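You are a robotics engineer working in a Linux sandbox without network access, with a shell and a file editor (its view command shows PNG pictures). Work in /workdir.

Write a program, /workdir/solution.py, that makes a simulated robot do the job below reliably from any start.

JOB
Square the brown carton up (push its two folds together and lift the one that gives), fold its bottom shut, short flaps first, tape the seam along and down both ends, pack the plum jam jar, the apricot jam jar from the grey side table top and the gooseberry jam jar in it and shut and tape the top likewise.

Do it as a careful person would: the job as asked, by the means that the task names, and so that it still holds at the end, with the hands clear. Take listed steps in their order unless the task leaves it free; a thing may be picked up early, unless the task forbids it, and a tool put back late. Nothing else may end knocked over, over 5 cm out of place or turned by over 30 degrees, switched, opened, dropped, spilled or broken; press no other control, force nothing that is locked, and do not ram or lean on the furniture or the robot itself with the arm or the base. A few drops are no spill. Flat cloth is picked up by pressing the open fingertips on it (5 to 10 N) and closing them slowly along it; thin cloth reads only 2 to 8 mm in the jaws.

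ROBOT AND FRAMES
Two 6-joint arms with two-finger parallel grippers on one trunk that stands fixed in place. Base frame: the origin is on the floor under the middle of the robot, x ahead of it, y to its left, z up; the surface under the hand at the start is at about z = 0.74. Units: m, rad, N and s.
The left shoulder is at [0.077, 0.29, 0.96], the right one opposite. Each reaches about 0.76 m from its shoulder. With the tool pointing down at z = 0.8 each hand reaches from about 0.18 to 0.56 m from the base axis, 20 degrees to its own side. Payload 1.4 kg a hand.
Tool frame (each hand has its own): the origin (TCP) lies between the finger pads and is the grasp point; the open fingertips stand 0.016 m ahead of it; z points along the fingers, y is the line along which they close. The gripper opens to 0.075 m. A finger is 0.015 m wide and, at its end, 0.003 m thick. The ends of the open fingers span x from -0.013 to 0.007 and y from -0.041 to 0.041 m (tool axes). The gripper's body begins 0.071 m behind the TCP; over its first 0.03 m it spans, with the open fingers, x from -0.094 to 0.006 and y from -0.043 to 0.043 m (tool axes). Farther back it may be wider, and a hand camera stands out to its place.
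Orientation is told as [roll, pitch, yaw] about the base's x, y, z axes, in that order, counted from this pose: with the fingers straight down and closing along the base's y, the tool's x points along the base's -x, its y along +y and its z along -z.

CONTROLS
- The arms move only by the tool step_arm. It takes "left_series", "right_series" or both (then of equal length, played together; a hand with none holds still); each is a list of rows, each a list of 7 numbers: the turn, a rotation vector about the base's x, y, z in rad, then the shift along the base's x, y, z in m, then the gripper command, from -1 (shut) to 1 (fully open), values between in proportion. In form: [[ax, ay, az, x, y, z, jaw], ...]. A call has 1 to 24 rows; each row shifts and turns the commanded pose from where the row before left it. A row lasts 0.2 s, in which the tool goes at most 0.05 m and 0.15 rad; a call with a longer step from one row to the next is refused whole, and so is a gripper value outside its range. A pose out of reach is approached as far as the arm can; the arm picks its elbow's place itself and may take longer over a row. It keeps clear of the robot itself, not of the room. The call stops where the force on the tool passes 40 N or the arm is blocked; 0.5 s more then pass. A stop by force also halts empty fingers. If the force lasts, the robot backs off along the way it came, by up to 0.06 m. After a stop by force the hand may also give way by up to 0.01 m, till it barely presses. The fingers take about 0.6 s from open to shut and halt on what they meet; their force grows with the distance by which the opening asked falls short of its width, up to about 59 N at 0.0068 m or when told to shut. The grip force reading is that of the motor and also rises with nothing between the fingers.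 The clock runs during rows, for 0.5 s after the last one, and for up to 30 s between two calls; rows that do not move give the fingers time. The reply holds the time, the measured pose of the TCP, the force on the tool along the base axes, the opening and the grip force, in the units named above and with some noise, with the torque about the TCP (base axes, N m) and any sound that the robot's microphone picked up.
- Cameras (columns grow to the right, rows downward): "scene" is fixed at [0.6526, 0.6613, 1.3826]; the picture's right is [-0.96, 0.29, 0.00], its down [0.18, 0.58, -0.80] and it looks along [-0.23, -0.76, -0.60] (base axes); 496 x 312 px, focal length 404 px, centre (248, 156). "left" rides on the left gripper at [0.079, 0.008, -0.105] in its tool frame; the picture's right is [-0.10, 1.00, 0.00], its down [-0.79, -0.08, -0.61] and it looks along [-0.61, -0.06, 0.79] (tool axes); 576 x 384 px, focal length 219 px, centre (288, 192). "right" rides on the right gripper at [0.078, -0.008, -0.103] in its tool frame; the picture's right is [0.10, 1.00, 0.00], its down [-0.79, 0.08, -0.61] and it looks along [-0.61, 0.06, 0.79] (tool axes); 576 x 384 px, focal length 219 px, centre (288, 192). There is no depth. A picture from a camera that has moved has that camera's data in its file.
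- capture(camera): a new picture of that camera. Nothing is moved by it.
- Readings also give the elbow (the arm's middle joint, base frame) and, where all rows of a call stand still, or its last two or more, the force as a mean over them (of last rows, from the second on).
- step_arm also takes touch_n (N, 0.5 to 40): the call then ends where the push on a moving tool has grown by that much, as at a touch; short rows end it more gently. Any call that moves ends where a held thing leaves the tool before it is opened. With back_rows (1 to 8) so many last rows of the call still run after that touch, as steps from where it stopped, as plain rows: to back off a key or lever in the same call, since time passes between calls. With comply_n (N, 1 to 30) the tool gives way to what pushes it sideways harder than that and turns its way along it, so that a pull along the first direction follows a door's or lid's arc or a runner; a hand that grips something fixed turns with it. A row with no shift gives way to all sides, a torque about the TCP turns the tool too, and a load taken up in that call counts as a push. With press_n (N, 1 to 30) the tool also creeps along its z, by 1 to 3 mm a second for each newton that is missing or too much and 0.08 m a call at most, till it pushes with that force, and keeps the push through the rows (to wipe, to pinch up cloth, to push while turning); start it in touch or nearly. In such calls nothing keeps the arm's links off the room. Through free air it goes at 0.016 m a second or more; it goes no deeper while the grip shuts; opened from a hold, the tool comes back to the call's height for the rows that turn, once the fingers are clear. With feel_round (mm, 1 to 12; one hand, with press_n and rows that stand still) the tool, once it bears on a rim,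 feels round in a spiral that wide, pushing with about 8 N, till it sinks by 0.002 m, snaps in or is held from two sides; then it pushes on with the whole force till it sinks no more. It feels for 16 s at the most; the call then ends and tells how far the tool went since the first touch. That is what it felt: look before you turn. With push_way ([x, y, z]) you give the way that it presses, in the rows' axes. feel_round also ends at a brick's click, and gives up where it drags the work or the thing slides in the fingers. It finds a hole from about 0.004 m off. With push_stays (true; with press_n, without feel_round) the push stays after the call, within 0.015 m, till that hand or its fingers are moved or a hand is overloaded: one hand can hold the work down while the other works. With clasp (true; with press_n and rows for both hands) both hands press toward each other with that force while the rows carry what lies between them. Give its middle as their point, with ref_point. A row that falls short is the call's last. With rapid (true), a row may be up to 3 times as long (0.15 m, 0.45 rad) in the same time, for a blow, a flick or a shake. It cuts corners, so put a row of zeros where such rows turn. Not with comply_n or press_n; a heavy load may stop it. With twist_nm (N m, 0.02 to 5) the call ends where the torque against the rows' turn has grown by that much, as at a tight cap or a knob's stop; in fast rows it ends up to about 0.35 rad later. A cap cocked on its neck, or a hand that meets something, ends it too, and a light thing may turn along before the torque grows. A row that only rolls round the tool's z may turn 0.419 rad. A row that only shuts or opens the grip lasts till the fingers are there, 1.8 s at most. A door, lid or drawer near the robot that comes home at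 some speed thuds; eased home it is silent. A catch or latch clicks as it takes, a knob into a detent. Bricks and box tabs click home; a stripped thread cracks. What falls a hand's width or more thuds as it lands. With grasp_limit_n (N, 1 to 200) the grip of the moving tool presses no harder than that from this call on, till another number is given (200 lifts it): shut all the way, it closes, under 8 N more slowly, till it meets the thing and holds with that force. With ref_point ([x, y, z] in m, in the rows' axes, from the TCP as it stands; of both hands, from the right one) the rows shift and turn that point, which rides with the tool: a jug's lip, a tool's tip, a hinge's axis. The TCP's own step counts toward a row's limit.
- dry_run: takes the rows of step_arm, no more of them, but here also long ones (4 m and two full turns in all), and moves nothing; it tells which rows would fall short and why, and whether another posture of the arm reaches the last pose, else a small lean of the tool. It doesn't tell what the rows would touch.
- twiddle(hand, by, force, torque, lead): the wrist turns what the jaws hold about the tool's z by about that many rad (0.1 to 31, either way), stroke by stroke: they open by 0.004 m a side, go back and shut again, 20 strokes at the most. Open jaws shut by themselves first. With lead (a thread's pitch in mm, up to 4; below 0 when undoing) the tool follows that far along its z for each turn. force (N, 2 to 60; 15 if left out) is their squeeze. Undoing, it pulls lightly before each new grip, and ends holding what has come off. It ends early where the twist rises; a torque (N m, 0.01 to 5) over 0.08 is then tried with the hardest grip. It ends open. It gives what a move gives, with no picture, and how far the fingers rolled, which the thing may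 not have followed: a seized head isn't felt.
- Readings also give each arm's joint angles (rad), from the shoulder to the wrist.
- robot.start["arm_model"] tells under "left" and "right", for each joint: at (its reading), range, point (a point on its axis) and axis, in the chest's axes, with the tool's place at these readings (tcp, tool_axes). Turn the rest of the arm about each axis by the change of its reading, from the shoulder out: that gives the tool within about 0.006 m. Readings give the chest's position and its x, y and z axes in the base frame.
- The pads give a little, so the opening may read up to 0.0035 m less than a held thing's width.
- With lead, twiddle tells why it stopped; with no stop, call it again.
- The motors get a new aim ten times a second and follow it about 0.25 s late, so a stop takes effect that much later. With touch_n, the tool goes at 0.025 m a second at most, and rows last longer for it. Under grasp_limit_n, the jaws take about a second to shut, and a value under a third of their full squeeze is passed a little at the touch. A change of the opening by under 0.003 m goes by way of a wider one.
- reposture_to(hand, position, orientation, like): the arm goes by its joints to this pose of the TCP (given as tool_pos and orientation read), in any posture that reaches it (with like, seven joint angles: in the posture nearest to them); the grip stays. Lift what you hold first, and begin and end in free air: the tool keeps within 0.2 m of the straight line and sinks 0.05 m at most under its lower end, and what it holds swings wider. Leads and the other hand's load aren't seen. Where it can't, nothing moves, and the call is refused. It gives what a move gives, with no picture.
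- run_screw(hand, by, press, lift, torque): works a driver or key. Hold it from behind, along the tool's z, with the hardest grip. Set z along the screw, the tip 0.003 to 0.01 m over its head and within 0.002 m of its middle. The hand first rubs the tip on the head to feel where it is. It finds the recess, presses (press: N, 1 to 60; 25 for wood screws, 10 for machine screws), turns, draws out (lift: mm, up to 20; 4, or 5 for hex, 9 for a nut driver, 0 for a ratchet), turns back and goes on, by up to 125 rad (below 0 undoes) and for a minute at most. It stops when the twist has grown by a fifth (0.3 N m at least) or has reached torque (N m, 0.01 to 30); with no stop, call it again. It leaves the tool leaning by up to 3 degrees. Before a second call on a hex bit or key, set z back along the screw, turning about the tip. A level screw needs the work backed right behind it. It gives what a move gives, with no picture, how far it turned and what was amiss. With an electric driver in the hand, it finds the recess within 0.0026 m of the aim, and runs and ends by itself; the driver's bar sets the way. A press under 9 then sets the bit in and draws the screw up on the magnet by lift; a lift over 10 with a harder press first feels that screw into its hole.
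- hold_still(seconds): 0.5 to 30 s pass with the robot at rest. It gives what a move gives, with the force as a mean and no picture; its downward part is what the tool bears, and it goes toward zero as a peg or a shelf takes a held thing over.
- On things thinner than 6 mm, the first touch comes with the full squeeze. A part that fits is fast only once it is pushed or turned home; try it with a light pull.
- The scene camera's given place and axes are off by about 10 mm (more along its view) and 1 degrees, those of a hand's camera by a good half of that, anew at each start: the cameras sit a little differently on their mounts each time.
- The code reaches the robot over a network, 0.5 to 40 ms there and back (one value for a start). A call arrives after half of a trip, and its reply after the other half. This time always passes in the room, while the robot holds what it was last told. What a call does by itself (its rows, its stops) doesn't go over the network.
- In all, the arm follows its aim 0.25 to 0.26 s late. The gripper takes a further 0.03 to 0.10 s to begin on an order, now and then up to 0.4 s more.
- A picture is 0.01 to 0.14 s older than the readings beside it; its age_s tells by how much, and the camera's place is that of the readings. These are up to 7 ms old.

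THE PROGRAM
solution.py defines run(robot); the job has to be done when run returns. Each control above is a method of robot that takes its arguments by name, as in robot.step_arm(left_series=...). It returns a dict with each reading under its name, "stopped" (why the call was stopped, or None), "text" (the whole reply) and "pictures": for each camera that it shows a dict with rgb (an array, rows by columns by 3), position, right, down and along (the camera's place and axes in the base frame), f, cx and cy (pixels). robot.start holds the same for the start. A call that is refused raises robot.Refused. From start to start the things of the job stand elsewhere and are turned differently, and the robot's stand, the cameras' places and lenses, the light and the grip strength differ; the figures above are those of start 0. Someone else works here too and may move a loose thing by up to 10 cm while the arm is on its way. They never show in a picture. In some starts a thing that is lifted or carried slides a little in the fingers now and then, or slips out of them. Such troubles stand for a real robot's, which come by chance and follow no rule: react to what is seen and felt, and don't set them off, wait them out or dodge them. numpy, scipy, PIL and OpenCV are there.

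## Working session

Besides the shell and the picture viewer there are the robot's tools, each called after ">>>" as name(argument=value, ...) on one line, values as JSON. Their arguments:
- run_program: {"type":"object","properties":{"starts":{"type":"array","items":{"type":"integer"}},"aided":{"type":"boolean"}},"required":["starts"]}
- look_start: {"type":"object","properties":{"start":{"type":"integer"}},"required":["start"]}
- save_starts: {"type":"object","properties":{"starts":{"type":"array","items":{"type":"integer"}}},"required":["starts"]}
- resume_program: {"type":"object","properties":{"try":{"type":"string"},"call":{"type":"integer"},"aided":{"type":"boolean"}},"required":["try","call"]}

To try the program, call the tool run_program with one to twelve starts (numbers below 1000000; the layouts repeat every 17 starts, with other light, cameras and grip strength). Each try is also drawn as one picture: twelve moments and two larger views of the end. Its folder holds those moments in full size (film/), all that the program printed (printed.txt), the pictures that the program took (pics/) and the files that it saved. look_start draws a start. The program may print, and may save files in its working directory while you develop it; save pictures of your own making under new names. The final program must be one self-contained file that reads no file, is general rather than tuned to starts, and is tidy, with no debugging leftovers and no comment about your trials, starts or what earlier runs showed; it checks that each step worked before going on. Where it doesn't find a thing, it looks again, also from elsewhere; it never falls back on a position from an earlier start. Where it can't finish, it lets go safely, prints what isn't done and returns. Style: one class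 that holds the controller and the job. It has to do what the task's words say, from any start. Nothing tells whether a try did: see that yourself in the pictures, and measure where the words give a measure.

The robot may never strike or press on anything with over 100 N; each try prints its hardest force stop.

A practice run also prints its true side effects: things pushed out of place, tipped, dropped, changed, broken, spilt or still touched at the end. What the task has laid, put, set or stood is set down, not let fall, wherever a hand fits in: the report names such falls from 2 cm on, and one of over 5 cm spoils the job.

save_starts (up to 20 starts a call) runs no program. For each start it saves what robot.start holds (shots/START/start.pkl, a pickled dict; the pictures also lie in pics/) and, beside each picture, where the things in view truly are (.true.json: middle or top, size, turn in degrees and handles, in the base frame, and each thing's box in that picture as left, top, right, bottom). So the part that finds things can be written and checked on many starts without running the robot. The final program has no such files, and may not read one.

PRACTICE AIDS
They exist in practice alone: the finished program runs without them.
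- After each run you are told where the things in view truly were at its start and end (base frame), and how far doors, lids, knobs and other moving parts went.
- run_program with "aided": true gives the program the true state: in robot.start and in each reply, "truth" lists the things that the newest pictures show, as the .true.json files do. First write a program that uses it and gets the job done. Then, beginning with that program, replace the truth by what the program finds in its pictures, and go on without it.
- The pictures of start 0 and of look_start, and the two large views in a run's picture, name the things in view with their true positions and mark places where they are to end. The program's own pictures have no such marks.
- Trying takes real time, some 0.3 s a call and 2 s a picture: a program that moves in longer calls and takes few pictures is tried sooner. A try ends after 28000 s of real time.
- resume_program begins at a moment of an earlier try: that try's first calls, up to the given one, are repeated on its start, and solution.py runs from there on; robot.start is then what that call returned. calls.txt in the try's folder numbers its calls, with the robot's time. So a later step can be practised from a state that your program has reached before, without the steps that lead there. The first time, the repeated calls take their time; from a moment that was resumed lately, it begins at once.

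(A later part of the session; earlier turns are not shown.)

```bash
cd /workdir; cat src/e_flaps.py src/f_tape.py
```

```text
    # ------------------------------------------------------------ flaps

    def seam(self):
        """Middle of the upper face, and the direction along it from the right hand's end to the left hand's."""
        along = self.axes[:, 0]
        return self.middle() + (DEEP + CARD) / 2 * UP, along * np.sign(along @ (shoulder('left') - self.middle()))

    def upper_flaps(self):
        """The short flaps and the long flaps that are uppermost, each by the hand that folds it."""
        end, way = 'top' if self.axes[2, 1] > 0 else 'bottom', self.seam()[1]
        short = sorted(('left', 'right'), key=lambda wall: self.panel(wall)[1][:, 2] @ way)
        long = sorted(('front', 'back'), key=lambda wall: self.panel(wall)[1][:, 2] @ np.cross(way, UP))
        return [{hand: (wall, end) for hand, wall in zip(HANDS, walls)} for walls in (short, long)]

    def flap_axes(self, name, angle):
        return self.axes @ carton_panels(self.opening, {name: angle})[name][1]

    def plan_stroke(self, hand, name, angles, aside, leans, cost, flaps, other=None, radius=0.057, widths=PADS_APART):
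        """Poses at which the outer pad holds a flap at each angle. The candidates (rows) lean ahead and sideways."""
        along, _, inward = self.panel(name[0])[1].T
        origin, axes = carton_panels(self.opening, {name: angles})[name][:2]
        _, out, inner = np.moveaxis(self.axes @ axes, -1, 0)
        ahead, sideways, flip = (np.broadcast_to(a, (len(cost), len(angles)))[..., None] for a in leans)
        R = frame(np.tan(ahead) * inward + np.tan(sideways) * along - UP, y=flip * (inward * np.cos(ahead) + UP * np.sin(ahead)))
        lead = CARD / 2 + 0.008 * np.abs(np.sum(R[..., 0] * inner, -1)) + 0.003 * np.maximum(-np.sum(flip * R[..., 1] * inner, -1), 0)
        p = self.at(*origin) + radius * out + aside - lead[..., None] * inner - spin(R, TIP - flip * Y * np.reshape(widths, (-1, 1)) / 2)
        i = self.choose(f'the {" ".join(name)} flap', hand, p, R, cost, PADS_APART, 0.006, tips=False, other=other,
                        flaps=flaps, ignore=['arm'] if other is None else [])
        print('stroke',hand,name,f(np.r_[ahead[i,-1],sideways[i,-1],flip[i,-1]],1))
        return list(zip(p[i], R[i]))

    def straddle(self, plans):
        """Bring the fingers down wide on both sides of upright flaps, and narrow them for the stroke."""
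        for hand, ((p, R), *_) in plans.items():
            self.travel(hand, p + 0.035 * UP, R, jaw=jaw_for(0.056))
        self.confirm_carton(hand)
        self.go(**{h: plan[:1] for h, plan in plans.items()}, step=0.007)
        if max((self.pose(h)[0] - self.aimed(h)[0]) @ UP for h in plans) > 0.008:
            raise Unfinished('a finger came down on the edge of a flap')
        self.settle(*plans)
        self.stay(3, jaws={h: jaw_for(PADS_APART) for h in plans})

    def strokes(self, names, angles, plans, force, steps):
        """Push flaps through planned steps. The hands wait for each other, and their sideways pushes cancel."""
        def needed(angle):
            return force * np.interp(angle, np.radians([-5, 0, 6, 20]), [0, 0.2, 0.6, 1])

        def reached(hand, k):
            return angles[hand][k] - self.lag(hand) @ self.flap_axes(names[hand], angles[hand][k])[:, 2] / 0.057

        for k in steps:
            for attempt in range(5):
                pushes = {}
                for h in names:
                    was = reached(h, k - (attempt == 0))
                    push = self.exerted(h) @ self.flap_axes(names[h], was)[:, 2] + needed(angles[h][k]) - needed(was)
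                    pushes[h] = np.clip(push, 0.6 * needed(angles[h][k]), 1.5 * force) * self.flap_axes(names[h], angles[h][k])[:, 2]
                if len(names) == 2:
                    h = max(names, key=lambda h: angles[h][k])
                    out, limit = self.flap_axes(names[h], angles[h][k])[:, 1], 0.45 * np.linalg.norm(pushes[h])
                    pushes[h] = pushes[h] + out * np.clip(-sum(pushes.values())[:2] @ out[:2] / (out[:2] @ out[:2] + 0.1), -limit, limit)
                    levers = {h: self.aimed(h)[0] + self.aimed(h)[1] @ TIP - self.middle() for h in names}
                    twist = sum(np.cross(levers[h], pushes[h])[2] for h in names)
                    apart = sum(abs(levers[h] @ self.panel(names[h][0])[1][:, 2]) for h in names)
                    for h in names:
                        limit = 0.3 * np.linalg.norm(pushes[h])
                        pushes[h] = pushes[h] + np.cross(UP, self.panel(names[h][0])[1][:, 2]) * np.clip(twist / apart, -limit, limit)
                self.go(**{h: plans[h][k:k + 1] for h in names}, step=0.004, pushes=pushes)
                print('   ',k,*['%s %d>%d'%(h[0],np.degrees(angles[h][k]),np.degrees(reached(h,k)))+f(self.exerted(h)@self.flap_axes(names[h],reached(h,k)),1) for h in names],file=LOG)
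                if all(reached(h, k) > angles[h][k] - 0.08 for h in names):
                    break
            else:
                raise Unfinished('a flap does not give')
            self.flaps.update({names[h]: SPRINGBACK * angles[h][k] for h in names})

    def fold_short(self):
        """Fold both short flaps at once. They spring half way back."""
        names = self.upper_flaps()[0]
        angles = np.radians([-5, 0, 6, 13, 20, 28, 37, 47, 58, 70, 80, 90, 99])
        flaps, plans, other = {name: np.maximum(angles, 0) for name in names.values()}, {}, None
        for hand in ('right', 'left'):
            ahead, sideways, flip = grid(np.arange(0.2, 1.05, 0.1) if hand == 'left' else [0.0], np.arange(-0.9, 0.91, 0.1), (-1, 1))
            aside = np.clip(0.05 * (self.opening - np.pi / 2), -0.01, 0.01) * self.panel(names[hand][0])[1][:, 0]
            plans[hand] = self.plan_stroke(hand, names[hand], angles, aside, (ahead[:, None], sideways[:, None], flip[:, None]),
                                           np.abs(ahead - 0.6) + 0.5 * np.abs(sideways), flaps, other)
            other = np.array([self.posture(hand, *pose) for pose in plans[hand]])
        self.straddle(plans)
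        self.strokes(names, {h: angles for h in HANDS}, plans, 4.5, range(1, len(angles)))
        self.go(**{h: plans[h][11:6:-1] + [(plans[h][7][0] + 0.015 * UP, plans[h][7][1])] for h in HANDS}, step=0.008,
                pushes={h: np.zeros(3) for h in HANDS})

    def overfold(self, name):
        """Pinch a half folded short flap against its wall, so far that it springs back to shut."""
        along, _, inward = self.panel(name[0])[1].T
        angles = np.radians([40, 55, 70, 85, 100, 115, 130, 140, 155])
        radii = vec(0.065, 0.06, 0.06, 0.06, 0.06, 0.058, 0.055, 0.052, 0.05)
        reach, heights = radii * np.sin(angles), radii * np.cos(angles) + 0.003
        widths = np.minimum(0.075, reach + CARD + vec(1, 1, 1, 1, 1, 0.01, 0.004, 0, 0))
        sideways, flip, ease = grid(np.arange(-0.3, 0.31, 0.1), (-1, 1), np.arange(0, 0.5, 0.1))
        R = frame(np.tan(sideways)[:, None] * along - UP, y=flip[:, None] * inward)[:, None]
        tips = (self.panel(name)[0] + (reach + CARD / 2)[:, None] * inward + heights[:, None] * UP
                + 0.035 * np.sign(R[..., 0] @ along)[..., None] * along)
        outward = unit(np.cross(tips - shoulder('right'), UP)) * (ease[:, None] * np.maximum(heights, 0) / heights[0])[..., None]
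        R = turn(outward) @ R
        p = tips - spin(R, TIP + (flip[:, None] * widths / 2)[..., None] * Y)
        i = self.choose(f'the {" ".join(name)} flap', 'right', p, R, np.abs(sideways) + 0.7 * ease, 0.075, ignore=['carton'])
        path = list(zip(p[i], R[i])); print('pinch',sideways[i],flip[i],ease[i])
        self.travel('right', path[0][0] + 0.005 * UP, path[0][1], jaw=1.0)
        self.go(right=path[:1], step=0.008)
        self.settle('right')
        self.go(right=path[1:5], step=0.005, pushes={'right': -3 * UP})
        for pose, width, force in zip(path[5:], widths[5:], (3, 3, 1.5, 1.5)):
            self.go(right=[pose], step=0.005, jaws={'right': jaw_for(width)}, pushes={'right': -force * UP}, rest=1)
        self.robot.hold_still(seconds=20)
        self.go(right=path[4:5], step=0.008, jaws={'right': 1.0}, pushes={'right': np.zeros(3)})
        self.go(right=[path[2], (path[0][0] + 0.005 * UP, path[0][1])], step=0.012)
        self.flaps[name] = np.pi / 2

    def fold_long(self, short=None):
        """Fold both long flaps, the near one ahead, and keep them down under the two fingertips of the left hand.
        A short flap that would spring up is first pressed down, till the near flap covers it."""
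        names, way = self.upper_flaps()[1], self.seam()[1]
        near = np.radians([-5, 0, 6, 12, 18, 25, 33, 42, 50, 58, 66, 77, 88])
        far = np.radians([-5, 0, 6, 12, 18, 25, 33, 40, 42, 42, 43, 48, 55, 62, 69, 76, 83, 90])
        wait = len(near) if short else 0
        angles = {'right': np.r_[near, [np.pi / 2] * (wait + len(far) - len(near))], 'left': far}
        flaps, plans = {short: np.radians(104)} if short else {}, {}
        sense = np.sign(self.panel(names['left'][0])[1][:, 0] @ way)
        sideways, flip = grid(np.arange(0.4, 1.15, 0.1), (-1, 1))
        flaps.update({names['right']: np.maximum(angles['right'][wait:], 0), names['left']: np.maximum(far, 0)})
        plans['left'] = self.plan_stroke('left', names['left'], far, 0.065 * way,
                                         (0.0, -sense * sideways[:, None], flip[:, None]), np.abs(sideways - 0.9), flaps)
        other = np.array([self.aim['left']] * wait + [self.posture('left', *pose) for pose in plans['left']])
        flaps.update({names['right']: np.maximum(angles['right'], 0), names['left']: np.r_[np.zeros(wait), np.maximum(far, 0)]})
        ahead, sideways, flip = grid(np.arange(0.2, 1.05, 0.1), np.arange(-0.3, 0.71, 0.1), (-1, 1))
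        share = np.interp(angles['right'], np.radians([0, 60]), [0.3, 1])
        plans['right'] = self.plan_stroke('right', names['right'], angles['right'], (0.01 if short else 0.037) * way,
                                          (ahead[:, None] * share, -sense * sideways[:, None], flip[:, None]),
                                          np.abs(ahead - 0.5) + np.abs(sideways - (0.4 if short else 0.2)), flaps, other, 0.054,
                                          np.where(angles['right'] < np.pi / 2, PADS_APART, 0))
        if short:
            flaps.update({names['right']: np.maximum(near, 0) * (near < 0.9), names['left']: 0.0})
            pressing = self.plan_pressing(short, flaps, np.array([self.posture('right', *pose) for pose in plans['right'][:wait]]))
        across = np.cross(way, UP)
        if short:
            self.travel('left', *pressing[0], jaw=-1.0)
            self.go(left=pressing[1:], step=0.005, pushes={'left': -5 * UP})
            self.stay(4, pushes={'left': -15 * UP - 2.5 * across}); self.show('left')
            self.flaps[short] = np.pi / 2
        moving = {h: names[h] for h in (('right',) if short else HANDS)}
        self.straddle({h: plans[h] for h in moving})
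        self.strokes(moving, angles, plans, 7.0, range(1, len(near)))
        self.go(right=plans['right'][-1:], step=0.003, jaws={'right': -1.0}, pushes={'right': -9 * UP + 2 * across})
        self.flaps[names['right']] = np.pi / 2
        if short:
            self.go(left=pressing[:1], step=0.008, pushes={'left': np.zeros(3)})
            self.straddle({'left': plans['left']})
            self.stay(3, pushes={'right': -17 * UP + 3.5 * across})
        self.strokes({'left': names['left']}, angles, plans, 7.0, range(len(near) - wait + bool(short), len(far) - 1))
        self.go(left=plans['left'][-1:], step=0.003, pushes={'left': -13 * UP}, rest=1); self.show(*HANDS); self.look('left'); self.state()
        self.flaps[names['left']] = np.pi / 2
        p, R = plans['right'][-1]
        self.go(right=[(p - 0.06 * R[:, 2], R)], step=0.01, pushes={'right': np.zeros(3)})
        p, R = plans['left'][-1]
        turns = turn(np.arange(0, 0.6, 0.05)[:, None] * unit(np.cross(R[:, 2], -UP))) @ R
        places = p + R @ TIP - turns @ TIP
        i = self.choose('the seam', 'left', places[:, None], turns[:, None], 3 * np.abs(turns[:, 2, 2] + 0.89), PADS_APART, ignore=['carton', 'arm']); print('steep',np.arccos(-turns[i,2,2]))
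        self.go(left=[(places[i], turns[i])], swing=0.05); self.show('left')

    def plan_pressing(self, name, flaps, other):
        """Poses that take a half folded short flap down onto the jars under the shut fingers, clear of the other hand."""
        way, angles = self.seam()[1], np.radians([25, 50, 70, 90, 104])
        tips = self.panel(name)[0] + 0.05 * self.flap_axes(name, angles)[..., 1] + 0.02 * np.cross(way, UP) + 0.005 * UP
        askew, tilt, roll = grid(np.arange(-0.3, 0.91, 0.15), np.arange(0.3, 0.9, 0.1), np.arange(-3, 3) * np.pi / 6)
        R = leaning(bearing(-way) + askew, tilt, roll)[:, None]
        p = tips[np.minimum(np.arange(len(other)) + 2, 4)] - R @ TIP
        i = self.choose(f'the {" ".join(name)} flap', 'left', p, R, 2 * np.abs(tilt - 0.45) + 0.3 * np.abs(askew - 0.3),
                        enough=0.012, tips=False, other=other, flaps=flaps)
        print('press',askew[i],tilt[i],roll[i])
        return [(tip - R[i, 0] @ TIP, R[i, 0]) for tip in tips]

    # ------------------------------------------------------------ the tape gun

    def note_gun(self, middle, axes):
        self.gun = middle, axes
        self.obstacles['gun'] = lambda P: gun_distance((P - middle) @ axes)

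    def gun_grips(self, middles, axes):
        """Poses over and round the handle of a gun that lies in any number of ways."""
        return (middles + axes @ GUN_GRIP)[:, None] + vec(0.07, 0)[:, None] * UP, (axes @ GUN_IN_TOOL)[:, None]

    def ready_gun(self):
        """Drag the gun by its roll till it lies out of the way, with its handle handy."""
        for _ in range(4):
            self.refind_gun()
            middle, axes = self.gun
            roll, outline = middle + axes @ ROLL, (GUN_BALLS[:, :3] - ROLL) @ axes.T
            x, y, angle = grid(np.arange(-0.15, 0.16, 0.03), np.arange(-0.15, 0.16, 0.03), np.arange(-1.95, 2, 0.15))
            by = np.column_stack([x, y, 0 * x])
            share = np.linspace(0.2, 1, 5)[:, None, None]
            swept = (roll + share * by)[:, :, None] + outline @ np.swapaxes(turn(share * angle[:, None] * UP), -1, -2)
            room = np.min([distance(swept) for name, distance in self.obstacles.items() if name != 'gun'], 0) - GUN_BALLS[:, 3]
            apart = (self.carton_distance(swept) - GUN_BALLS[:, 3]).min(2)
            cost = 3 * np.hypot(x, y) + 0.15 * np.abs(angle) + 10 * np.maximum(0.06 - apart[-1], 0)
            cost += 10 * np.maximum(0.16 - (self.off_station(swept[-1]) - GUN_BALLS[:, 3]).min(1), 0)
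            cost += 9 * ((room.min((0, 2)) < 0.015) | (apart.min(0) < 0.02) | (self.inside_strip(roll + by) < 0.04))
            cost += 30 * np.maximum(0.015 - (trunk_distance(swept[-1] + 0.07 * UP) - GUN_BALLS[:, 3]).min(1), 0)
            cost -= 0.5 * (np.hypot(x, y) + np.abs(angle) < 0.01)
            turned = turn(angle[:, None] * UP) @ axes
            i = self.choose('the tape gun', 'right', *self.gun_grips(roll + by - turned @ ROLL, turned), cost, 0.056, ignore=['gun', 'arm'])
            if np.hypot(x[i], y[i]) + abs(angle[i]) < 0.01:
                return
            self.drag('gun', roll + 0.025 * UP, by[i], angle[i], 4.0, 0.05, pinch=True)
            self.note_gun(roll + by[i] - turned[i] @ ROLL, turned[i])
        raise Unfinished('the tape gun could not be turned to hand')

    def take_gun(self):
        """Grip the lying gun by its handle and lift it."""
        def grip():
            return self.gun[0] + self.gun[1] @ GUN_GRIP, self.gun[1] @ GUN_IN_TOOL.T

        was, R = grip()
        self.travel('right', was + 0.07 * UP, R, jaw=0.5)
        if not self.spot_gun([self.look('right')]):
            self.confirm_gun('right')
        p, R = grip(); print('     regrip',f((p-was)*1000,1))
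        if np.linalg.norm(p - was) > 0.02:
            raise Slipped('the tape gun is not where it was')
        self.go(right=[(p + 0.05 * UP, R), (p, R)], step=0.012)
        self.settle('right')
        self.stay(6, jaws={'right': -1.0}); self.show('right')
        if not 0.016 < self.width('right') < 0.03:
            raise Slipped('the fingers missed the handle of the tape gun')
        middle, roller = (GUN_IN_TOOL @ (point - GUN_GRIP) for point in (vec(0.03, -0.005, 0), ROLLER))
        self.take_up('right', 'gun', 4.0, middle, roller, np.column_stack([(GUN_BALLS[:, :3] - GUN_GRIP) @ GUN_IN_TOOL.T, GUN_BALLS[:, 3]]))
        self.shift('right', 0.06 * UP, step=0.008)

    def gun_pose(self, roller, way, lean):
        """Tool pose with the roller at a place and the gun's handle raised by lean from the way it is drawn."""
        R = frame(np.cross(UP, way), x=-np.cos(lean) * way - np.sin(lean) * UP) @ GUN_IN_TOOL.T
        return roller - R @ self.held['right']['point'], R

    def roller(self):
        p, R = self.pose('right')
        return p + R @ self.held['right']['point']

    def plan_steadying(self, top, way, gun_postures):
        """Poses that bring one pad of the left hand down on the far flap, clear of the passing gun."""
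        across = np.cross(way, UP)
        azimuth, tilt, roll, along = grid(bearing(-across) + np.arange(-0.2, 0.91, 0.1), np.arange(0.6, 1.15, 0.1),
                                          (-np.pi / 2, np.pi / 2), (0.0, 0.02, 0.04, 0.06, 0.075))
        R = leaning(azimuth, tilt, roll)
        upper = np.sign(R[:, 2, 1, None]) * Y * 0.0375
        p = top + along[:, None] * way + 0.052 * across - spin(R, TIP + upper)
        lower = (p + spin(R, TIP - upper * 1.1) - top) @ across - 0.01 * np.abs(R[:, :, 0] @ across)
        p = np.repeat(p[:, None], len(gun_postures), 1)
        i = self.choose('the far flap, beside the gun,', 'left', p, R[:, None], 9 * (lower < SHORT / 2 + CARD + 0.004) + 3 * np.abs(along - 0.04), 0.075, 0.02,
                        ignore=['carton'], other=gun_postures)
        print('steady',f(np.r_[azimuth[i]-bearing(-across),tilt[i],roll[i],along[i],lower[i]],3))
        return [(p[i, 0] + 0.02 * UP + 0.012 * across, R[i]), (p[i, 0] + 0.008 * UP, R[i]), (p[i, 0], R[i])]

    def tape_seam(self):
        """Draw one strip up the end wall, along the seam and down the other end wall."""
        top, way = self.seam()
        radius, half, press = ROLLER_RADIUS, LONG / 2 + CARD, 6.0

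        def pose(x, z, lean):
            return self.gun_pose(top + x * way + z * UP, way, np.radians(lean))

        def draw(x, z, lean, push=None, step=0.005, rest=0, counter=None):
            pushes = {} if push is None else {'right': push[0] * way + push[1] * UP}
            paths = {'right': [pose(x, z, lean)]}
            if counter is not None:
                pushes['left'], paths['left'] = counter[0] * way + counter[1] * UP, [self.aimed('left')]
            self.go(**paths, step=step, swing=0.05, pushes=pushes, rest=rest); Taper(self,top,way).rep('%d %d'%(x*1000,z*1000))
            return (self.roller() - top) @ way, (self.roller() - top) @ UP

        ahead = [(-0.03, radius, 90), (0.01, radius, 80), (0.05, radius, 68), (half, radius, 50), (half + radius, -0.05, 48), (half + 0.045, -0.03, 59)]
        steadying = self.plan_steadying(top, way, np.array([self.posture('right', *pose(*a)) for a in ahead]))
        start = -half - radius
        self.travel('right', *pose(start - 0.02, -0.05, 97))
        draw(start - 0.006, -0.05, 97)
        self.settle('right')
        for start in start + vec(0, 0.006, 0.012, 0.018):
            draw(start, -0.05, 97, (press, 0), rest=4, counter=(-2, -19))
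            if self.exerted('right') @ way > 0.6 * press:
                break
        self.heard.clear()
        wall = draw(start, -0.003, 97, (press, 1))[0]
        if 'rip' not in self.heard:
            draw(wall - 0.03, -0.003, 97, (0, 0), counter=(0, -12))
            raise Unfinished('the tape did not catch on the end wall')
        draw(wall + 0.002, radius + 0.008, 97, (1.2, 0), 0.003)
        edge = wall + radius - 0.004
        draw(edge + 0.006, radius + 0.008, 97, (0.3, 0), 0.003, counter=(0, -12))
        draw(edge + 0.008, radius, 97, (0.3, -press), 0.002)
        level = draw(-0.03, radius, 90)[1]; self.ck('half')
        self.shift('left', -0.04 * self.aimed('left')[1][:, 2], step=0.008, pushes={'left': np.zeros(3)})
        self.travel('left', *steadying[0], jaw=1.0)
        self.go(left=steadying[1:], step=0.004)
        self.stay(3, pushes={'left': -11 * UP})
        x = draw(half - 0.022, level, 54)[0]
        x = draw(2 * half - 0.032 - x, level, 50)[0]; self.ck('edge')
        draw(x, level, 50, (0, -0.5), rest=2)
        draw(half + radius + 0.004, level, 48, (0, 0), 0.003)
        draw(half + radius + 0.004, -0.012, 47, (0, 0), 0.003)
        self.settle('right', within=0.002)
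        draw(half + radius - 0.003, -0.014, 47, (-press, -0.5), 0.001, rest=2, counter=(3, -11))
        wall = draw(half + radius - 0.003, -0.055, 47, (-press, -1))[0]; self.ck('down')
        draw(wall, -0.055, 59)
        draw(wall + 0.006, -0.055, 59, (0, 0), 0.002, rest=2, counter=(0, -11))
        draw(wall + 0.04, -0.03, 59)
        self.go(left=steadying[1::-1], step=0.006, pushes={'left': np.zeros(3)})
        self.park('left')
        self.go(right=[pose(wall + 0.035, 0.05, 59), pose(0.0, 0.06, 65)], step=0.012, swing=0.05)

    def check_tape(self):
        """Look at both ends: the strip has to show along the seam and down the end wall."""
        way = self.seam()[1]
        views = [self.look_at(hand, self.corners()[::5], facing=-SIDE[hand] * way) for hand in HANDS]
        if not self.spot_carton(views):
            self.refind_carton()
        top, way = self.seam()
        for view in views:
            end = -SIDE[view['name']] * way
            corner, aside = top + (LONG / 2 + CARD) * end, np.linspace(-0.015, 0.015, 5)[:, None, None] * np.cross(way, UP)
            seam, wall = np.linspace(top, corner - 0.01 * end, 12), np.linspace(corner - 0.008 * UP, corner - 0.025 * UP, 6)
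            for line in [seam] + [wall] * int(unit(view['place'] - corner) @ end > 0.2):
                taped, shown = (votes(view, colour, line + aside).mean() for colour in ('tape', 'card')); print('     tape',view['name'],len(line),'%.2f %.2f'%(taped,shown),'%.2f'%(unit(view['place'] - corner) @ end))
                if shown > 0.5 and taped < 0.35 * shown:
                    raise Unfinished('the tape does not lie as it should')
```

```bash
cd /workdir; cat src/g_jars.py src/h_layout.py src/k_job.py
```

```text
    # ------------------------------------------------------------ the jars

    def note_jar(self, name, foot):
        self.jars[name] = foot
        self.obstacles[name] = lambda P: post_distance(P, foot, JAR_RADIUS, foot[2] + JAR_HEIGHT)

    def jar_grips(self, hand, feet, hold):
        """Poses over and round jars at some feet, with level jaws: the number of the foot, places, axes and cost."""
        tilt, height, short = hold
        k, askew = grid(np.arange(len(feet)), np.arange(-0.9, 0.91, 0.3) * (1 if tilt else 2))
        R = leaning(bearing(feet[k] - shoulder(hand)) + askew, tilt, 0)
        p = feet[k] - short * np.cross(R[:, :, 1], UP)
        return k, p[:, None] + (height + vec(0.055, 0))[:, None] * UP, R[:, None], 0.2 * np.abs(askew)

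    def plan_take(self, hand, name, hold):
        _, p, R, cost = self.jar_grips(hand, self.jars[name][None], hold)
        score, i = self.best(hand, p, R, cost, 0.075, 0.012, ignore=[name, 'arm'])
        return score, None if i is None else (p[i], R[i, 0])

    def take_jar(self, hand, name, hold):
        """Go for a jar, make sure from above that it still stands there, and lift it."""
        for _ in range(3):
            take = self.plan_take(hand, name, hold)[1]
            if take is None:
                break
            self.travel(hand, take[0][0], take[1], jaw=1.0)
            if self.refind_jar(name, hand) < 0.012:
                break
        take = self.plan_take(hand, name, hold)[1]
        if take is None:
            raise Slipped(f'the {name} jar has been moved')
        (above, around), R = take
        self.travel(hand, above, R)
        self.go(**{hand: [(around, R)]}, step=0.012)
        self.settle(hand, within=0.002)
        self.stay(5, jaws={hand: -1.0}); self.show(hand)
        if abs(self.width(hand) - 0.05) > 0.005:
            raise Slipped(f'the fingers missed the {name} jar')
        foot = (self.jars[name] - around) @ R
        middle = foot + JAR_HEIGHT / 2 * R[2]
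        self.take_up(hand, name, 1.0, middle, foot, (*middle, 0.036))
        self.go(**{hand: [(above, R)]}, step=0.012); self.show(hand)

    def plan_move(self, name, spots, costs):
        """The best way to stand a jar on one of some spots, or None."""
        plans = []
        for hand, hold in product(HANDS, HOLDS):
            score, take = self.plan_take(hand, name, hold)
            if take and len(spots):
                k, p, R, cost = self.jar_grips(hand, spots, hold)
                more, i = self.best(hand, p, R, cost + costs[k], 0.075, ignore=[name, 'arm'])
                if i is not None:
                    plans.append((score + more - 0.3 * hold[0] - 60 * hold[2], (name, hand, hold, spots[k[i]], p[i], R[i, 0])))
        return max(plans, key=lambda plan: plan[0], default=(0, None))[1]

    def move_jar(self, name, hand, hold, spot, places, R):
        above, around = places; print('move',name,hand,hold,f(self.jars[name],3),f(spot,3),'L',f((spot-self.leaflet[0])@self.leaflet[1],2))
        self.park(OTHER[hand])
        self.take_jar(hand, name, hold)
        self.travel(hand, above, R)
        self.go(**{hand: [(around, R)]}, step=0.008)
        self.release(hand, 0.075)
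        self.note_jar(name, spot)
        self.go(**{hand: [(above, R)]})
        self.refind_jar(name, hand)

    def free_spots(self, name):
        """Places on the table where a jar has room."""
        origin, axes, low, high = self.strip
        spots = origin + np.transpose(grid(*(np.arange(a + 0.04, b - 0.03, 0.025) for a, b in zip(low, high)), [0.0])) @ axes.T
        middles = spots + 0.03 * UP
        room = [distance(middles) for other, distance in self.obstacles.items() if other != name] + [self.carton_distance(middles)]
        return spots[np.min(room, 0) > 0.055]

    def plan_packing(self, slot):
        """How high to hold a jar, and poses that take it over the flaps and down into its slot."""
        (top, way), (along, aside, facing) = self.seam(), slot
        across = np.cross(way, UP)
        foot = vec(*top[:2], TABLE + 2 * CARD) + along * way + aside * across
        inside = foot + 0.3 * (vec(*top[:2], foot[2]) + 0.02 * way - foot)
        height, ease, askew = grid((0.056, 0.061, 0.066), (0.1, 0.2, 0.3), (-0.1, 0, 0.1))
        feet = np.array([inside + 0.177 * UP, inside + 0.13 * UP, inside + 0.09 * UP, foot + 0.045 * UP, foot])
        R = frame(-UP, x=turn((facing + askew)[:, None] * UP) @ way)[:, None]
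        R = eased('right', feet, R, (ease[:, None] * vec(1, 0.4, 0, 0, 0))[..., None])
        p = feet + height[:, None, None] * R[..., 2] * -1
        i = self.choose('the inside of the carton', 'right', p, R, 30 * height + ease + np.abs(askew), 0.06, 0.008, ignore=['arm'])
        return height[i], list(zip(p[i], R[i])), foot

    def in_reach(self, name):
        return any(self.plan_take(hand, name, hold)[1] for hand, hold in product(HANDS, HOLDS))

    def fetch_jar(self, name):
        """Stand a jar where the right hand can take it from straight above; first those that bar the way to it."""
        for other in sorted(set(JARS) & set(self.obstacles), key=lambda other: np.linalg.norm(self.jars[other] - self.jars[name])):
            if other != name and not self.in_reach(name) and self.in_reach(other):
                self.fetch_jar(other)
        spots = self.free_spots(name)
        reach = np.linalg.norm((spots - shoulder('right'))[:, :2], axis=1)
        spots = spots[(reach > 0.28) & (reach < 0.47)]
        tight = np.min([distance(spots + 0.03 * UP) for distance in (*self.obstacles.values(), self.carton_distance)], 0)
        plan = self.plan_move(name, spots, np.linalg.norm(spots - self.jars[name], axis=1) - 12 * np.minimum(tight, 0.1))
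        if plan is None:
            raise Unfinished(f'the {name} jar is out of reach')
        self.move_jar(*plan)

    def pack_jar(self, name, slot):
        height, path, foot = self.plan_packing(slot); print('pack',name,height)
        if np.linalg.norm((self.jars[name] - foot)[:2]) < 0.015:
            del self.obstacles[name]
            return
        if self.plan_take('right', name, (0.0, height, 0))[1] is None:
            self.fetch_jar(name)
        self.park('left')
        self.take_jar('right', name, (0.0, height, 0))
        self.travel('right', *path[0])
        self.settle('right', within=0.002)
        self.go(right=path[1:-1], step=0.01)
        self.settle('right', within=0.0015); self.show('right')
        self.go(right=path[-1:], step=0.007)
        if abs(self.width('right') - 0.05) > 0.005:
            raise Slipped(f'the {self.let_go("right")} slipped out of the fingers')
        self.release('right', 0.06)
        self.jars[name] = foot
        del self.obstacles[name]
        self.go(right=path[-2:0:-1], step=0.015)

    # ------------------------------------------------------------ making room

    def note_leaflet(self, foot, axes):
        self.leaflet = foot, axes
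        self.obstacles['leaflet'] = lambda P: leaflet_distance((P - foot) @ axes)
        self.note_edge(foot + axes @ vec(-0.39, -0.3, 0), axes)

    def note_edge(self, origin, axes):
        self.edge = origin, axes
        self.obstacles['counter'] = lambda P: counter_distance((P - origin) @ axes)

    def flat_outline(self):
        return self.origin + np.transpose(grid(np.linspace(-0.24, 0.1, 5), np.linspace(-0.118, 0.118, 3), [0.01])) @ self.axes.T

    def note_strip(self):
        """The part of the table that is sure to be there: about where the things lie, from its edge to the leaflet's foot."""
        origin, axes = self.edge
        carton = disc(self.at(-0.07, 0, 0), DEEP / 2 + FLAP)
        things = ((np.vstack([carton, *self.jars.values(), self.gun[0]]) - origin) @ axes)[:, :2]
        low = np.maximum(things.min(0) - (0.25, 0.04), (-1, 0.003))
        self.strip = origin, axes, low, vec(things[:, 0].max() + 0.07, (self.leaflet[0] - origin) @ axes[:, 1] + 0.03)

    def inside_strip(self, P):
        foot, axes, low, high = self.strip
        return -box_distance(((P - foot) @ axes)[..., :2], low, high)

    def plan_station(self):
        """Where both hands can work on the standing carton: at the right arm's best reach, its seam toward the left
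        shoulder, well on the table and with room for the gun before the leaflet."""
        angles = np.radians(np.arange(15, 43))
        spots = (shoulder('right') + 0.42 * np.array([heading(a) for a in angles])) * (1, 1, 0) + TABLE * UP
        ways = unit((shoulder('left') - spots) * (1, 1, 0))
        inside = self.inside_strip(spots + LONG / 2 * ways)
        room = self.obstacles['leaflet'](spots - 0.25 * ways + 0.16 * UP)
        i = np.argmin(np.abs(angles - 0.5) + 10 * np.maximum(0.015 - inside, 0) + 10 * np.maximum(0.04 - room, 0))
        self.station = spots[i], bearing(ways[i]); print('station',np.degrees(angles[i]),f(spots[i],3),'inside %.3f room %.3f'%(inside[i],room[i]))

    def off_station(self, P):
        """Level distance from the place of the standing carton."""
        half = vec(LONG, SHORT) / 2
        return box_distance(((P - self.station[0]) @ turn(self.station[1] * UP))[..., :2], -half, half)

    def plan_flat(self):
        """The shift that brings the flat carton far enough from the trunk to be squared and stood up."""
        x, y = grid(np.arange(-0.1, 0.31, 0.01), np.arange(-0.2, 0.21, 0.01))
        by = np.column_stack([x, y, 0 * x])
        place, outline = self.origin + by, self.flat_outline() + by[:, None]
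        room = np.minimum(self.obstacles['leaflet'](outline) - 0.03, self.obstacles['gun'](outline) - 0.01).min(1)
        room = np.minimum(room, self.obstacles['gun'](outline[:, 1]) - 0.06)
        overhang = 0.02 - np.minimum(self.inside_strip(self.at(-0.02, -0.114, 0) + by), self.inside_strip(self.at(-0.27, 0, 0) + by))
        beyond = np.max([np.linalg.norm((place - shoulder(h))[:, :2], axis=1) for h in HANDS], 0) - 0.7
        cramped = np.maximum(0.465 - place[:, 0], 0.305 - outline[:, 1, 0])
        cost = (np.hypot(x, y) + np.interp(cramped, (0, 0.02, 0.5), (0, 0.03, 2.5)) + 4 * np.maximum(beyond, 0)
                + 20 * np.maximum(-room, 0) + 20 * np.maximum(overhang, 0))
        return by[cost.argmin()]

    def clear_jars(self, by):
        """Stand the jars aside that are where the carton will be dragged, squared or worked on."""
        zones = [(self.origin + share * by, self.axes, vec(-0.24, -0.118), vec(0.1, 0.118)) for share in (0, 0.5)]
        zones += [(self.origin + by, self.axes, vec(-0.32, -0.14), vec(0.17, 0.14))]
        zones += [(self.station[0], turn(self.station[1] * UP), vec(-0.25, -0.19), vec(0.25, 0.15))]

        def room(P):
            return np.min([box_distance(((P - origin) @ axes)[..., :2], low, high) for origin, axes, low, high in zones], 0)

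        def plan(name):
            spots = self.free_spots(name)
            tight = np.min([distance(spots + 0.03 * UP) for other, distance in self.obstacles.items() if other != name], 0)
            far, aside = np.linalg.norm(spots - self.jars[name], axis=1), room(spots)
            costs = 3 * far - 10 * np.minimum(tight, 0.075) + np.clip(50 * (0.045 - aside), 0, 2.5)
            handing = (np.linalg.norm(spots - shoulder('left'), axis=1) < 0.65) & (far > 0.05)
            handing &= not any(self.plan_take('left', name, hold)[1] for hold in HOLDS[:4])
            good = handing | (aside > max(room(self.jars[name]) + 0.015, 0.01))
            return self.plan_move(name, spots[good], costs[good])

        for _ in range(14):
            in_way = sorted((name for name in JARS if room(self.jars[name]) < 0.03),
                            key=lambda name: -np.linalg.norm(self.jars[name] - shoulder('left')))
            move = next(filter(None, map(plan, in_way)), None)
            if move is None:
                break
            try:
                self.move_jar(*move)
            except Unfinished as trouble:
                print(f'Trying again: {trouble}.'); self.trouble(trouble)
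                self.recover()
                self.refind_jar(*move[:2])
        del zones[3]
        if min(room(foot) for foot in self.jars.values()) < 0:
            raise Unfinished('the jars could not be cleared away')

    def place_flat(self):
        for _ in range(6):
            by = self.plan_flat()
            self.clear_jars(by)
            if np.linalg.norm(by) < 0.021:
                return
            by = by / np.ceil(np.linalg.norm(by) / 0.17)
            self.drag('carton', self.at(0.02, 0, 0.01), by + 0.008 * unit(by), 0.0, 4.0, 0.075)
            self.origin = self.origin + by
            self.refind_carton()
        raise Unfinished('the flat carton could not be dragged into reach')

    # ------------------------------------------------------------ the job

    def nearer(self, point):
        return min(HANDS, key=lambda hand: np.linalg.norm(self.aimed(hand)[0] - point))

    def recover(self, hands=HANDS):
        """Get clear after a step that failed, and set down what is held."""
        for hand in hands:
            if self.held[hand] and self.held[hand]['name'] == 'carton':
                self.let_go(hand)
            self.withdraw(hand)
        for hand in hands:
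            if self.held[hand]:
                self.put_back(hand)

    def persist(self, step, look, tries=3, hands=HANDS):
        """Do a step. If it fails, get clear, look at how things are now and do it again."""
        for attempt in range(tries):
            try:
                if attempt:
                    self.recover(hands)
                    look()
                return step()
            except Unfinished as trouble:
                if attempt == tries - 1:
                    raise
                print(f'Trying again: {trouble}.'); self.trouble(trouble)

    def stand_at_station(self, end):
        """Stand the carton with one end up where both hands can work on it."""
        for _ in range(5):
            upright = self.axes[2, 1] * (1 if end == 'top' else -1)
            askew = (bearing(self.axes[:, 0]) - self.station[1] + np.pi / 2) % np.pi - np.pi / 2
            if upright > 0.9 and np.linalg.norm((self.middle() - self.station[0])[:2]) < 0.012 and abs(askew) < 0.06:
                return
            if upright < -0.9:
                self.turn_over()
            else:
                self.carry_carton(end, *self.station)
            self.refind_carton()
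        raise Unfinished(f'the carton could not be stood {end} up')

    def shut_and_tape(self, packed):
        """Fold the upper flaps, short ones first, and tape the seam. Over the jars only one short flap can be folded deep."""
        short, long = self.upper_flaps()
        upright = max(self.flaps.get(name, 0) for name in long.values()) < 0.45
        if upright:
            self.fold_short()
            self.refind_carton(); self.ck('short')
            for hand in ('right',) if packed else ('right', 'left'):
                self.park('left')
                self.overfold(short[hand])
                self.refind_carton()
        self.persist(self.ready_gun, self.refind_gun); self.ck('overfolded')
        self.fold_long(short['left'] if packed and upright else None)
        self.refind_carton(('right', 'right')); self.ck('long')
        self.persist(self.take_gun, self.ready_gun, hands=('right',))
        self.tape_seam()
        self.put_back('right')
        self.check_tape(); self.ck('taped')

    def pack(self, name, slot):
        def look():
            self.refind_jar(name, self.nearer(self.jars[name]))
            self.refind_carton()

        self.persist(lambda: self.pack_jar(name, slot), look, 6)

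    def work(self, stage=0):
        if stage < 0:
            self.persist(self.find_things, lambda: None); self.ck('calibrated')
        if stage < 1:
            self.note_strip()
            self.plan_station()
            self.persist(self.ready_gun, self.refind_gun); self.ck('gun')
        if stage < 2:
            self.persist(self.square_up, self.refind_carton, 6); self.ck('squared')
        if stage < 3:
            self.persist(lambda: self.stand_at_station('bottom'), self.refind_carton, 4); self.ck('standing')
        if stage < 4:
            self.persist(lambda: self.shut_and_tape(False), self.refind_carton, 4)
        if stage < 5:
            self.persist(lambda: self.stand_at_station('top'), self.refind_carton, 4); self.ck('flipped')
        if stage < 6:
            for name, slot in zip(JARS, SLOTS):
                self.pack(name, slot)
            self.refind_carton(); self.ck('packed')
        self.persist(lambda: self.shut_and_tape(True), self.refind_carton, 4)
        for hand in HANDS:
            self.park(hand)
```

```bash
cd /workdir; cat dev.py
```

```text
import traceback,glob,pickle,os,sys,time,json
open('/workdir/all.py','w').write(''.join(open(_f).read() for _f in sorted(glob.glob('/workdir/src/*.py'))))
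exec(compile(open('/workdir/all.py').read(),'/workdir/all.py','exec'))
LOG=open('log.txt','w',buffering=1)
np.set_printoptions(precision=4,suppress=True,linewidth=170)
import builtins
QUIET=[False]; SPY=[False]
def print(*a,file=None,**k):
    builtins.print(*a,file=file or (LOG if QUIET[0] else sys.stdout),**k)
def say(*a):
    builtins.print(*a); builtins.print(*a,file=LOG)
def f(v,d=0): return '('+','.join('%.*f'%(d,x+0.) for x in np.round(v,d))+')'
class Spy:
    def __init__(s,robot): s._r=robot; s.start=robot.start; s.Refused=robot.Refused; s.n=0; s.last=None; s.T={}; s.seen=[]; s.note(robot.start)
    def note(s,r):
        if r.get('truth'): s.seen=[t['name'].replace('brown carton ','') for t in r['truth']]; s.T.update(zip(s.seen,r['truth']))
    def __getattr__(s,k):
        def call(**kw):
            r=getattr(s._r,k)(**kw); s.n+=1; s.last=k; s.note(r)
            for l in r['text'].split('\n'):
                if 'out of reach' in l or 'sound' in l or 'heard' in l: print('   [%d] %s'%(s.n,l[:200]))
            if r.get('stopped'): print('   [%d] STOP %s'%(s.n,r['stopped'][:160]))
            return r
        return call
class Dev(CartonPacker):
    def __init__(s,robot,run=None,call=None):
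        spy=Spy(robot); t=robot.start['t']
        if t>0:
            for fn in sorted(glob.glob('/workdir/runs/*/ck_*_%.1f.pkl'%t if run is None else '/workdir/runs/%s*/ck_%d_*.pkl'%(run,call)),reverse=True):
                d,n,T,rp=pickle.load(open(fn,'rb'))
                if np.abs(np.array(rp['right_tool_pos']+rp['left_tool_pos'])-(list(robot.start['right_tool_pos'])+list(robot.start['left_tool_pos']))).max()<(0.0015 if run is None else 0.02): break
            else: raise RuntimeError('no checkpoint')
            s.jars={}; s.square=False; s.heard=set(); s.lens={h:dict(name=h,f=219.,centre=vec(288,192)) for h in HANDS}; s.__dict__.update(d); s.robot=spy; spy.n=n; spy.T={**T,**spy.T}; s.reply=robot.start; s.obstacles={}; s.rebuild()
        else: super().__init__(spy)
    def send(s,goals):
        try: super().send(goals)
        except Unfinished:
            for h in goals: print('      gaps',h,{n:int(g*1000) for n,g in s.gaps(h,s.joints(h),other=s.joints(OTHER[h])).items() if g<0.05},f(s.joints(h),2))
            raise
    def choose(s,what,hand,p,R,cost,width=0.0,enough=0.02,**o):
        sc,i=s.best(hand,p,R,cost,width,enough,**o)
        if i is None:
            q=s.posture(hand,p,np.broadcast_to(R,p.shape+(3,))); m=joint_margin(q); ok=np.nonzero(m.min(1)>0.03)[0]
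            print('  no choice',hand,'feasible per column',(m>0.03).sum(0),'all',len(ok),'of',len(m))
            if len(ok):
                ok=ok[::len(ok)//300+1]; g=s.gaps(hand,q[ok],width=width,**o); k=np.minimum.reduce(list(g.values())).min(1).argmax()
                print('   best room',{n:f(x[k]*1000) for n,x in g.items() if x[k].min()<0.005})
            else:
                k=m.min(1).argmax(); print('   best',f(m[k],2),f(q[k,m[k].argmin()],2))
            raise Unfinished(what+' is out of reach')
        return i
    def route(s,hand,goal,width,ignore=()):
        r=super().route(hand,goal,width,ignore)
        if r is None:
            for q in (s.aim[hand],goal): print('   no route',hand,f(true_pose(hand,q,s.errors[hand])[0],3),f(q,2),{n:int(g*1000) for n,g in s.gaps(hand,q,width,ignore).items() if g<0.04})
        return r
    def rebuild(s):
        e=s.edge; s.note_leaflet(*s.leaflet); s.note_edge(*e); s.note_gun(*s.gun)
        for n,p in s.jars.items(): s.note_jar(n,p)
        for v in s.held.values():
            if v: v['obstacle']=s.obstacles.get(v['name']) if v['obstacle'] else None
        s.obstacles={k:v for k,v in s.obstacles.items() if k in getattr(s,'okeys',s.obstacles)}
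    def ck(s,name):
        d={k:v for k,v in s.__dict__.items() if k not in ('robot','reply','obstacles','held')}
        d['held']={h:v and {**v,'obstacle':bool(v['obstacle'])} for h,v in s.held.items()}; d['okeys']=list(s.obstacles)
        if s.robot.last!='step_arm': s.stay(1)
        pickle.dump((d,s.robot.n,s.robot.T,{k:list(s.reply[k]) for k in ('right_tool_pos','left_tool_pos')}),open('ck_%d_%.1f.pkl'%(s.robot.n,s.reply['t']),'wb')); print('CK',name,'call',s.robot.n,'t %.0f cpu %.0f'%(s.reply['t'],time.process_time())); s.cks=getattr(s,'cks',[])+['%s:%d'%(name,s.robot.n)]
    def trouble(s,e):
        t='!%d %s @%s'%(s.robot.n,str(e)[:70],'<'.join(x.name for x in traceback.extract_tb(e.__traceback__)[:0:-1] if x.name not in ('<lambda>','send','play','go','persist'))); print(t); s.cks=getattr(s,'cks',[])+['\n'+t+'\n']
        if s.robot.T: s.look('scene'); s.state()
    def spot_gun(s,views):
        ok=super().spot_gun(views); o='     gun %s %s'%(ok,f(np.array(s.sure),2))
        if 'red tape gun' in s.robot.seen and s.gun is not None:
            p,A=s.truth_gun(); o+=' err%s %.1f tilt %s'%(f((s.gun[0]-p)*1000),rotvec(s.gun[1]@A.T)[2]*57.3,s.robot.T['red tape gun']['tilt'])
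        print('[%d]'%s.robot.n,o); return ok
    def spot_jar(s,name,views):
        s.sure=(0,0); ok=super().spot_jar(name,views); o='     jar %s %s %s'%(name,ok,f(np.array(s.sure),2)); t=s.robot.T.get(name+' jam jar')
        if t and name in s.jars: o+=' err%s tilt %s %s'%(f((s.jars[name]-s.cal(t['centre'])+0.031*UP)*1000),t.get('tilt'),'' if t['name'] in s.robot.seen else 'old')
        print('[%d]'%s.robot.n,o); return ok
    def spot_carton(s,views):
        was=s.middle(); ok=super().spot_carton(views)
        print('[%d]'%s.robot.n,'     carton',ok,'moved',f((s.middle()-was)*1000),'y',f(s.axes[:,1],2),'open %.1f'%np.degrees(s.opening),' '.join('%s%s:%d'%(k[0][0],k[1][0],np.degrees(x)) for k,x in s.flaps.items() if abs(x)>0.03)); s.compare(); return ok
    def compare(s):
        if sum(n.endswith(('flap','wall')) for n in s.robot.seen)<3: return
        keep=s.origin,s.axes,s.opening,dict(s.flaps); s.truth_carton(); s.origin,s.axes,s.opening,s.flaps=keep
    def calibrate(s,views,**k):
        n=super().calibrate(views,**k)
        if 'inside' in s.robot.T:
            o,a=s.truth_flat(); s.gauge=(s.axes@a.T,s.origin-s.axes@a.T@o); print('gauge',f((s.origin-o)*1000,1),f(rotvec(s.axes@a.T)*1000))
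        return n
    def spot_leaflet(s,views):
        ok=super().spot_leaflet(views); t=s.robot.T.get('carton leaflet')
        if t: M=turn(UP*np.radians(t['yaw'])); print('     leaflet err',f((s.leaflet[0]-s.cal(vec(*t['centre'][:2],.74)-0.0965*M[:,1]))@M*1000),'%.1f'%(rotvec(s.leaflet[1]@M.T)[2]*57.3))
        return ok
    def truth_obstacles(s):
        T=s.robot.T
        for n,t in T.items():
            if 'jar' in n and (n in s.robot.seen or n.split()[0] not in s.jars): s.note_jar(n.split()[0],s.cal(t['centre'])-0.031*UP)
        for n,p in s.jars.items(): s.note_jar(n,p)
        if not any(s.held.values()):
            if 'red tape gun' in s.robot.seen or ('red tape gun' in T and getattr(s,'gun',None) is None): s.note_gun(*s.truth_gun())
            elif getattr(s,'gun',None) is not None: s.note_gun(*s.gun)
        if 'carton leaflet' in T:
            t=T['carton leaflet']; M=s.gauge[0]@turn(UP*np.radians(t['yaw'])); p=s.cal(vec(*t['centre'][:2],.74)); s.note_leaflet(p-0.0965*M[:,1],M)
    def look(s,name):
        v=super().look(name); st=[x.name for x in traceback.extract_stack()[-5:-1]]
        pickle.dump(dict(view={k:x for k,x in v.items() if k not in('warm','grey','hue','strength','evidence')},T=s.robot.T,seen=s.robot.seen,gauge=s.gauge,stack=st,
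             state={k:getattr(s,k,None) for k in ('origin','axes','opening','flaps','gun','jars','errors','mount','aim','leaflet','jaw','square')},held={h:x and x['name'] for h,x in s.held.items()}),open('view_%04d.pkl'%s.robot.n,'wb'))
        return v
    def truth_flat(s):
        t=s.robot.T['inside']; u=heading(np.radians(t['yaw']+180)); v=np.cross(u,UP)
        return vec(*t['top'][:2],.74)+0.042*v,np.column_stack([u,v,UP])
    def loc(s,p): return (p-s.origin)@s.axes
    def show(s,*hands,pt=None):
        o='[%d]'%s.robot.n; pt0=pt
        for h in hands:
            pt=s.working_point(h) if pt0 is None else pt0
            p,R=s.pose(h); a,Ra=s.aimed(h)
            o+=' |%s tip%s e%s r%.0f F%s w%.1f'%(h[0],f(s.loc(p+R@pt)*1000,1),f((p+R@pt-a-Ra@pt)@s.axes*1000,1),np.linalg.norm(rotvec(R@Ra.T))*57.3,f(s.exerted(h,pt)@s.axes,1),s.width(h)*1000)
        print(o)
    def state(s):
        if not s.robot.T or s.origin is None: return
        T=s.robot.T; o=' '.join('%s%s:%d'%(n[0],n.split()[1][0],T[n]['now']) for n in sorted(s.robot.seen) if 'now' in T[n] and abs(T[n]['now'])>1.5 and not n.startswith(('back wall','right wall')))
        t=T.get('brown carton',{}); print('    ',o,'| F',f((s.loc(s.cal(t.get('centre',(0,0,0))))-(0,0,0.002))*1000),t.get('yaw'),t.get('tilt'),'' if 'brown carton' in s.robot.seen else 'old')
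    gauge=(np.eye(3),np.zeros(3))
    def cal(s,p): return s.gauge[0]@np.array(p,float)+s.gauge[1]
    def truth_carton(s):
        """Carton pose, opening and flaps from the newest true state."""
        T=s.robot.T; names=[n for n in s.robot.seen if n.endswith(('flap','wall')) or n=='brown carton']
        key=lambda n:'front' if n=='brown carton' else n.split()[0] if n.endswith('wall') else tuple(n.split()[:2])
        for n in names:
            if n.endswith('flap'): s.flaps[key(n)]=np.radians(T[n]['now'])
            if n.endswith('wall'): s.opening=np.radians(180-T[n]['now'] if 'back' in n else T[n]['now'])
        P=carton_panels(s.opening,s.flaps); a=[];b=[]
        for n in names:
            o,A,lo,hi=P[key(n)]; a.append(o+A@(lo+hi)/2); b.append(s.cal(T[n]['centre']))
        a,b=np.array(a),np.array(b); U,S,V=np.linalg.svd((b-b.mean(0)).T@(a-a.mean(0))); M=U@np.diag([1,1,-np.linalg.det(U@V)])@V
        o=b.mean(0)-M@a.mean(0); print('     truth',len(a),'res %.1f'%(np.abs(a@M.T+o-b).max()*1000),'moved',f((o-s.origin)*1000),f(rotvec(M@s.axes.T)*57.3,1),'open %.1f'%np.degrees(s.opening),' '.join('%s%s:%d'%(k[0][0],k[1][0],np.degrees(x)) for k,x in s.flaps.items() if abs(x)>0.03))
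        s.origin,s.axes=o,M
    def spy(s,cam='scene'):
        if SPY[0] and s.robot.T: s.look(cam); s.compare()
    def truth_gun(s):
        t=s.robot.T['red tape gun']; g=getattr(s,'gauge',(np.eye(3),0)); return g[0]@vec(*t['centre'])+g[1],g[0]@turn(UP*np.radians(t['yaw']))
    def gunstate(s):
        t=s.robot.T['red tape gun']; print('     gun',f(np.array(t['centre'])*1000),t['yaw'],t['tilt'],t.get('handles'),'' if 'red tape gun' in s.robot.seen else 'old')
    def give(s,h):
        return (solve_arm(h,*s.sent[h])-s.joints(h))
    def peek(s,h,target,want,dist=(0.16,0.26)):
        P,R,q=s.viewpoints(h,target,dist,count=30000,steep=-0.1)
        d=unit(P+R@s.mount[h][0]-target); i=(d@unit(want)).argmax(); print('peek from',f(d[i],2))
        s.travel(h,P[i],R[i]); return s.look(h)
class Taper:
    def __init__(t,s,*a): t.s=s; t.top,t.way=a or s.seam(); t.B=np.column_stack([t.way,np.cross(UP,t.way),UP]); t.a=1.68
    def rep(t,tag):
        s=t.s; p,R=s.pose('right'); q=p+R@s.held['right']['point']-t.top; F=s.exerted('right'); pl,Rl=s.pose('left'); X=R@GUN_IN_TOOL[:,0]@t.B
        print('[%d]'%s.robot.n,tag,'roller',f(q@t.B*1000,1),'a %.0f'%np.degrees(np.arctan2(-X[2],-X[0])),'F',f(F@t.B,1),'left',f((pl+Rl@TIP-t.top)@t.B*1000),f(s.exerted('left')@t.B,1))
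    def to(t,x,z,F=None,step=0.005,a=None,rest=0):
        s=t.s; t.a=t.a if a is None else np.radians(a)
        s.go(right=[s.gun_pose(t.top+x*t.way+z*UP,t.way,t.a)],step=step,swing=0.05,pushes=None if F is None else {'right':F[0]*t.way+F[1]*UP},rest=rest); t.rep('%d %d'%(x*1000,z*1000))
```

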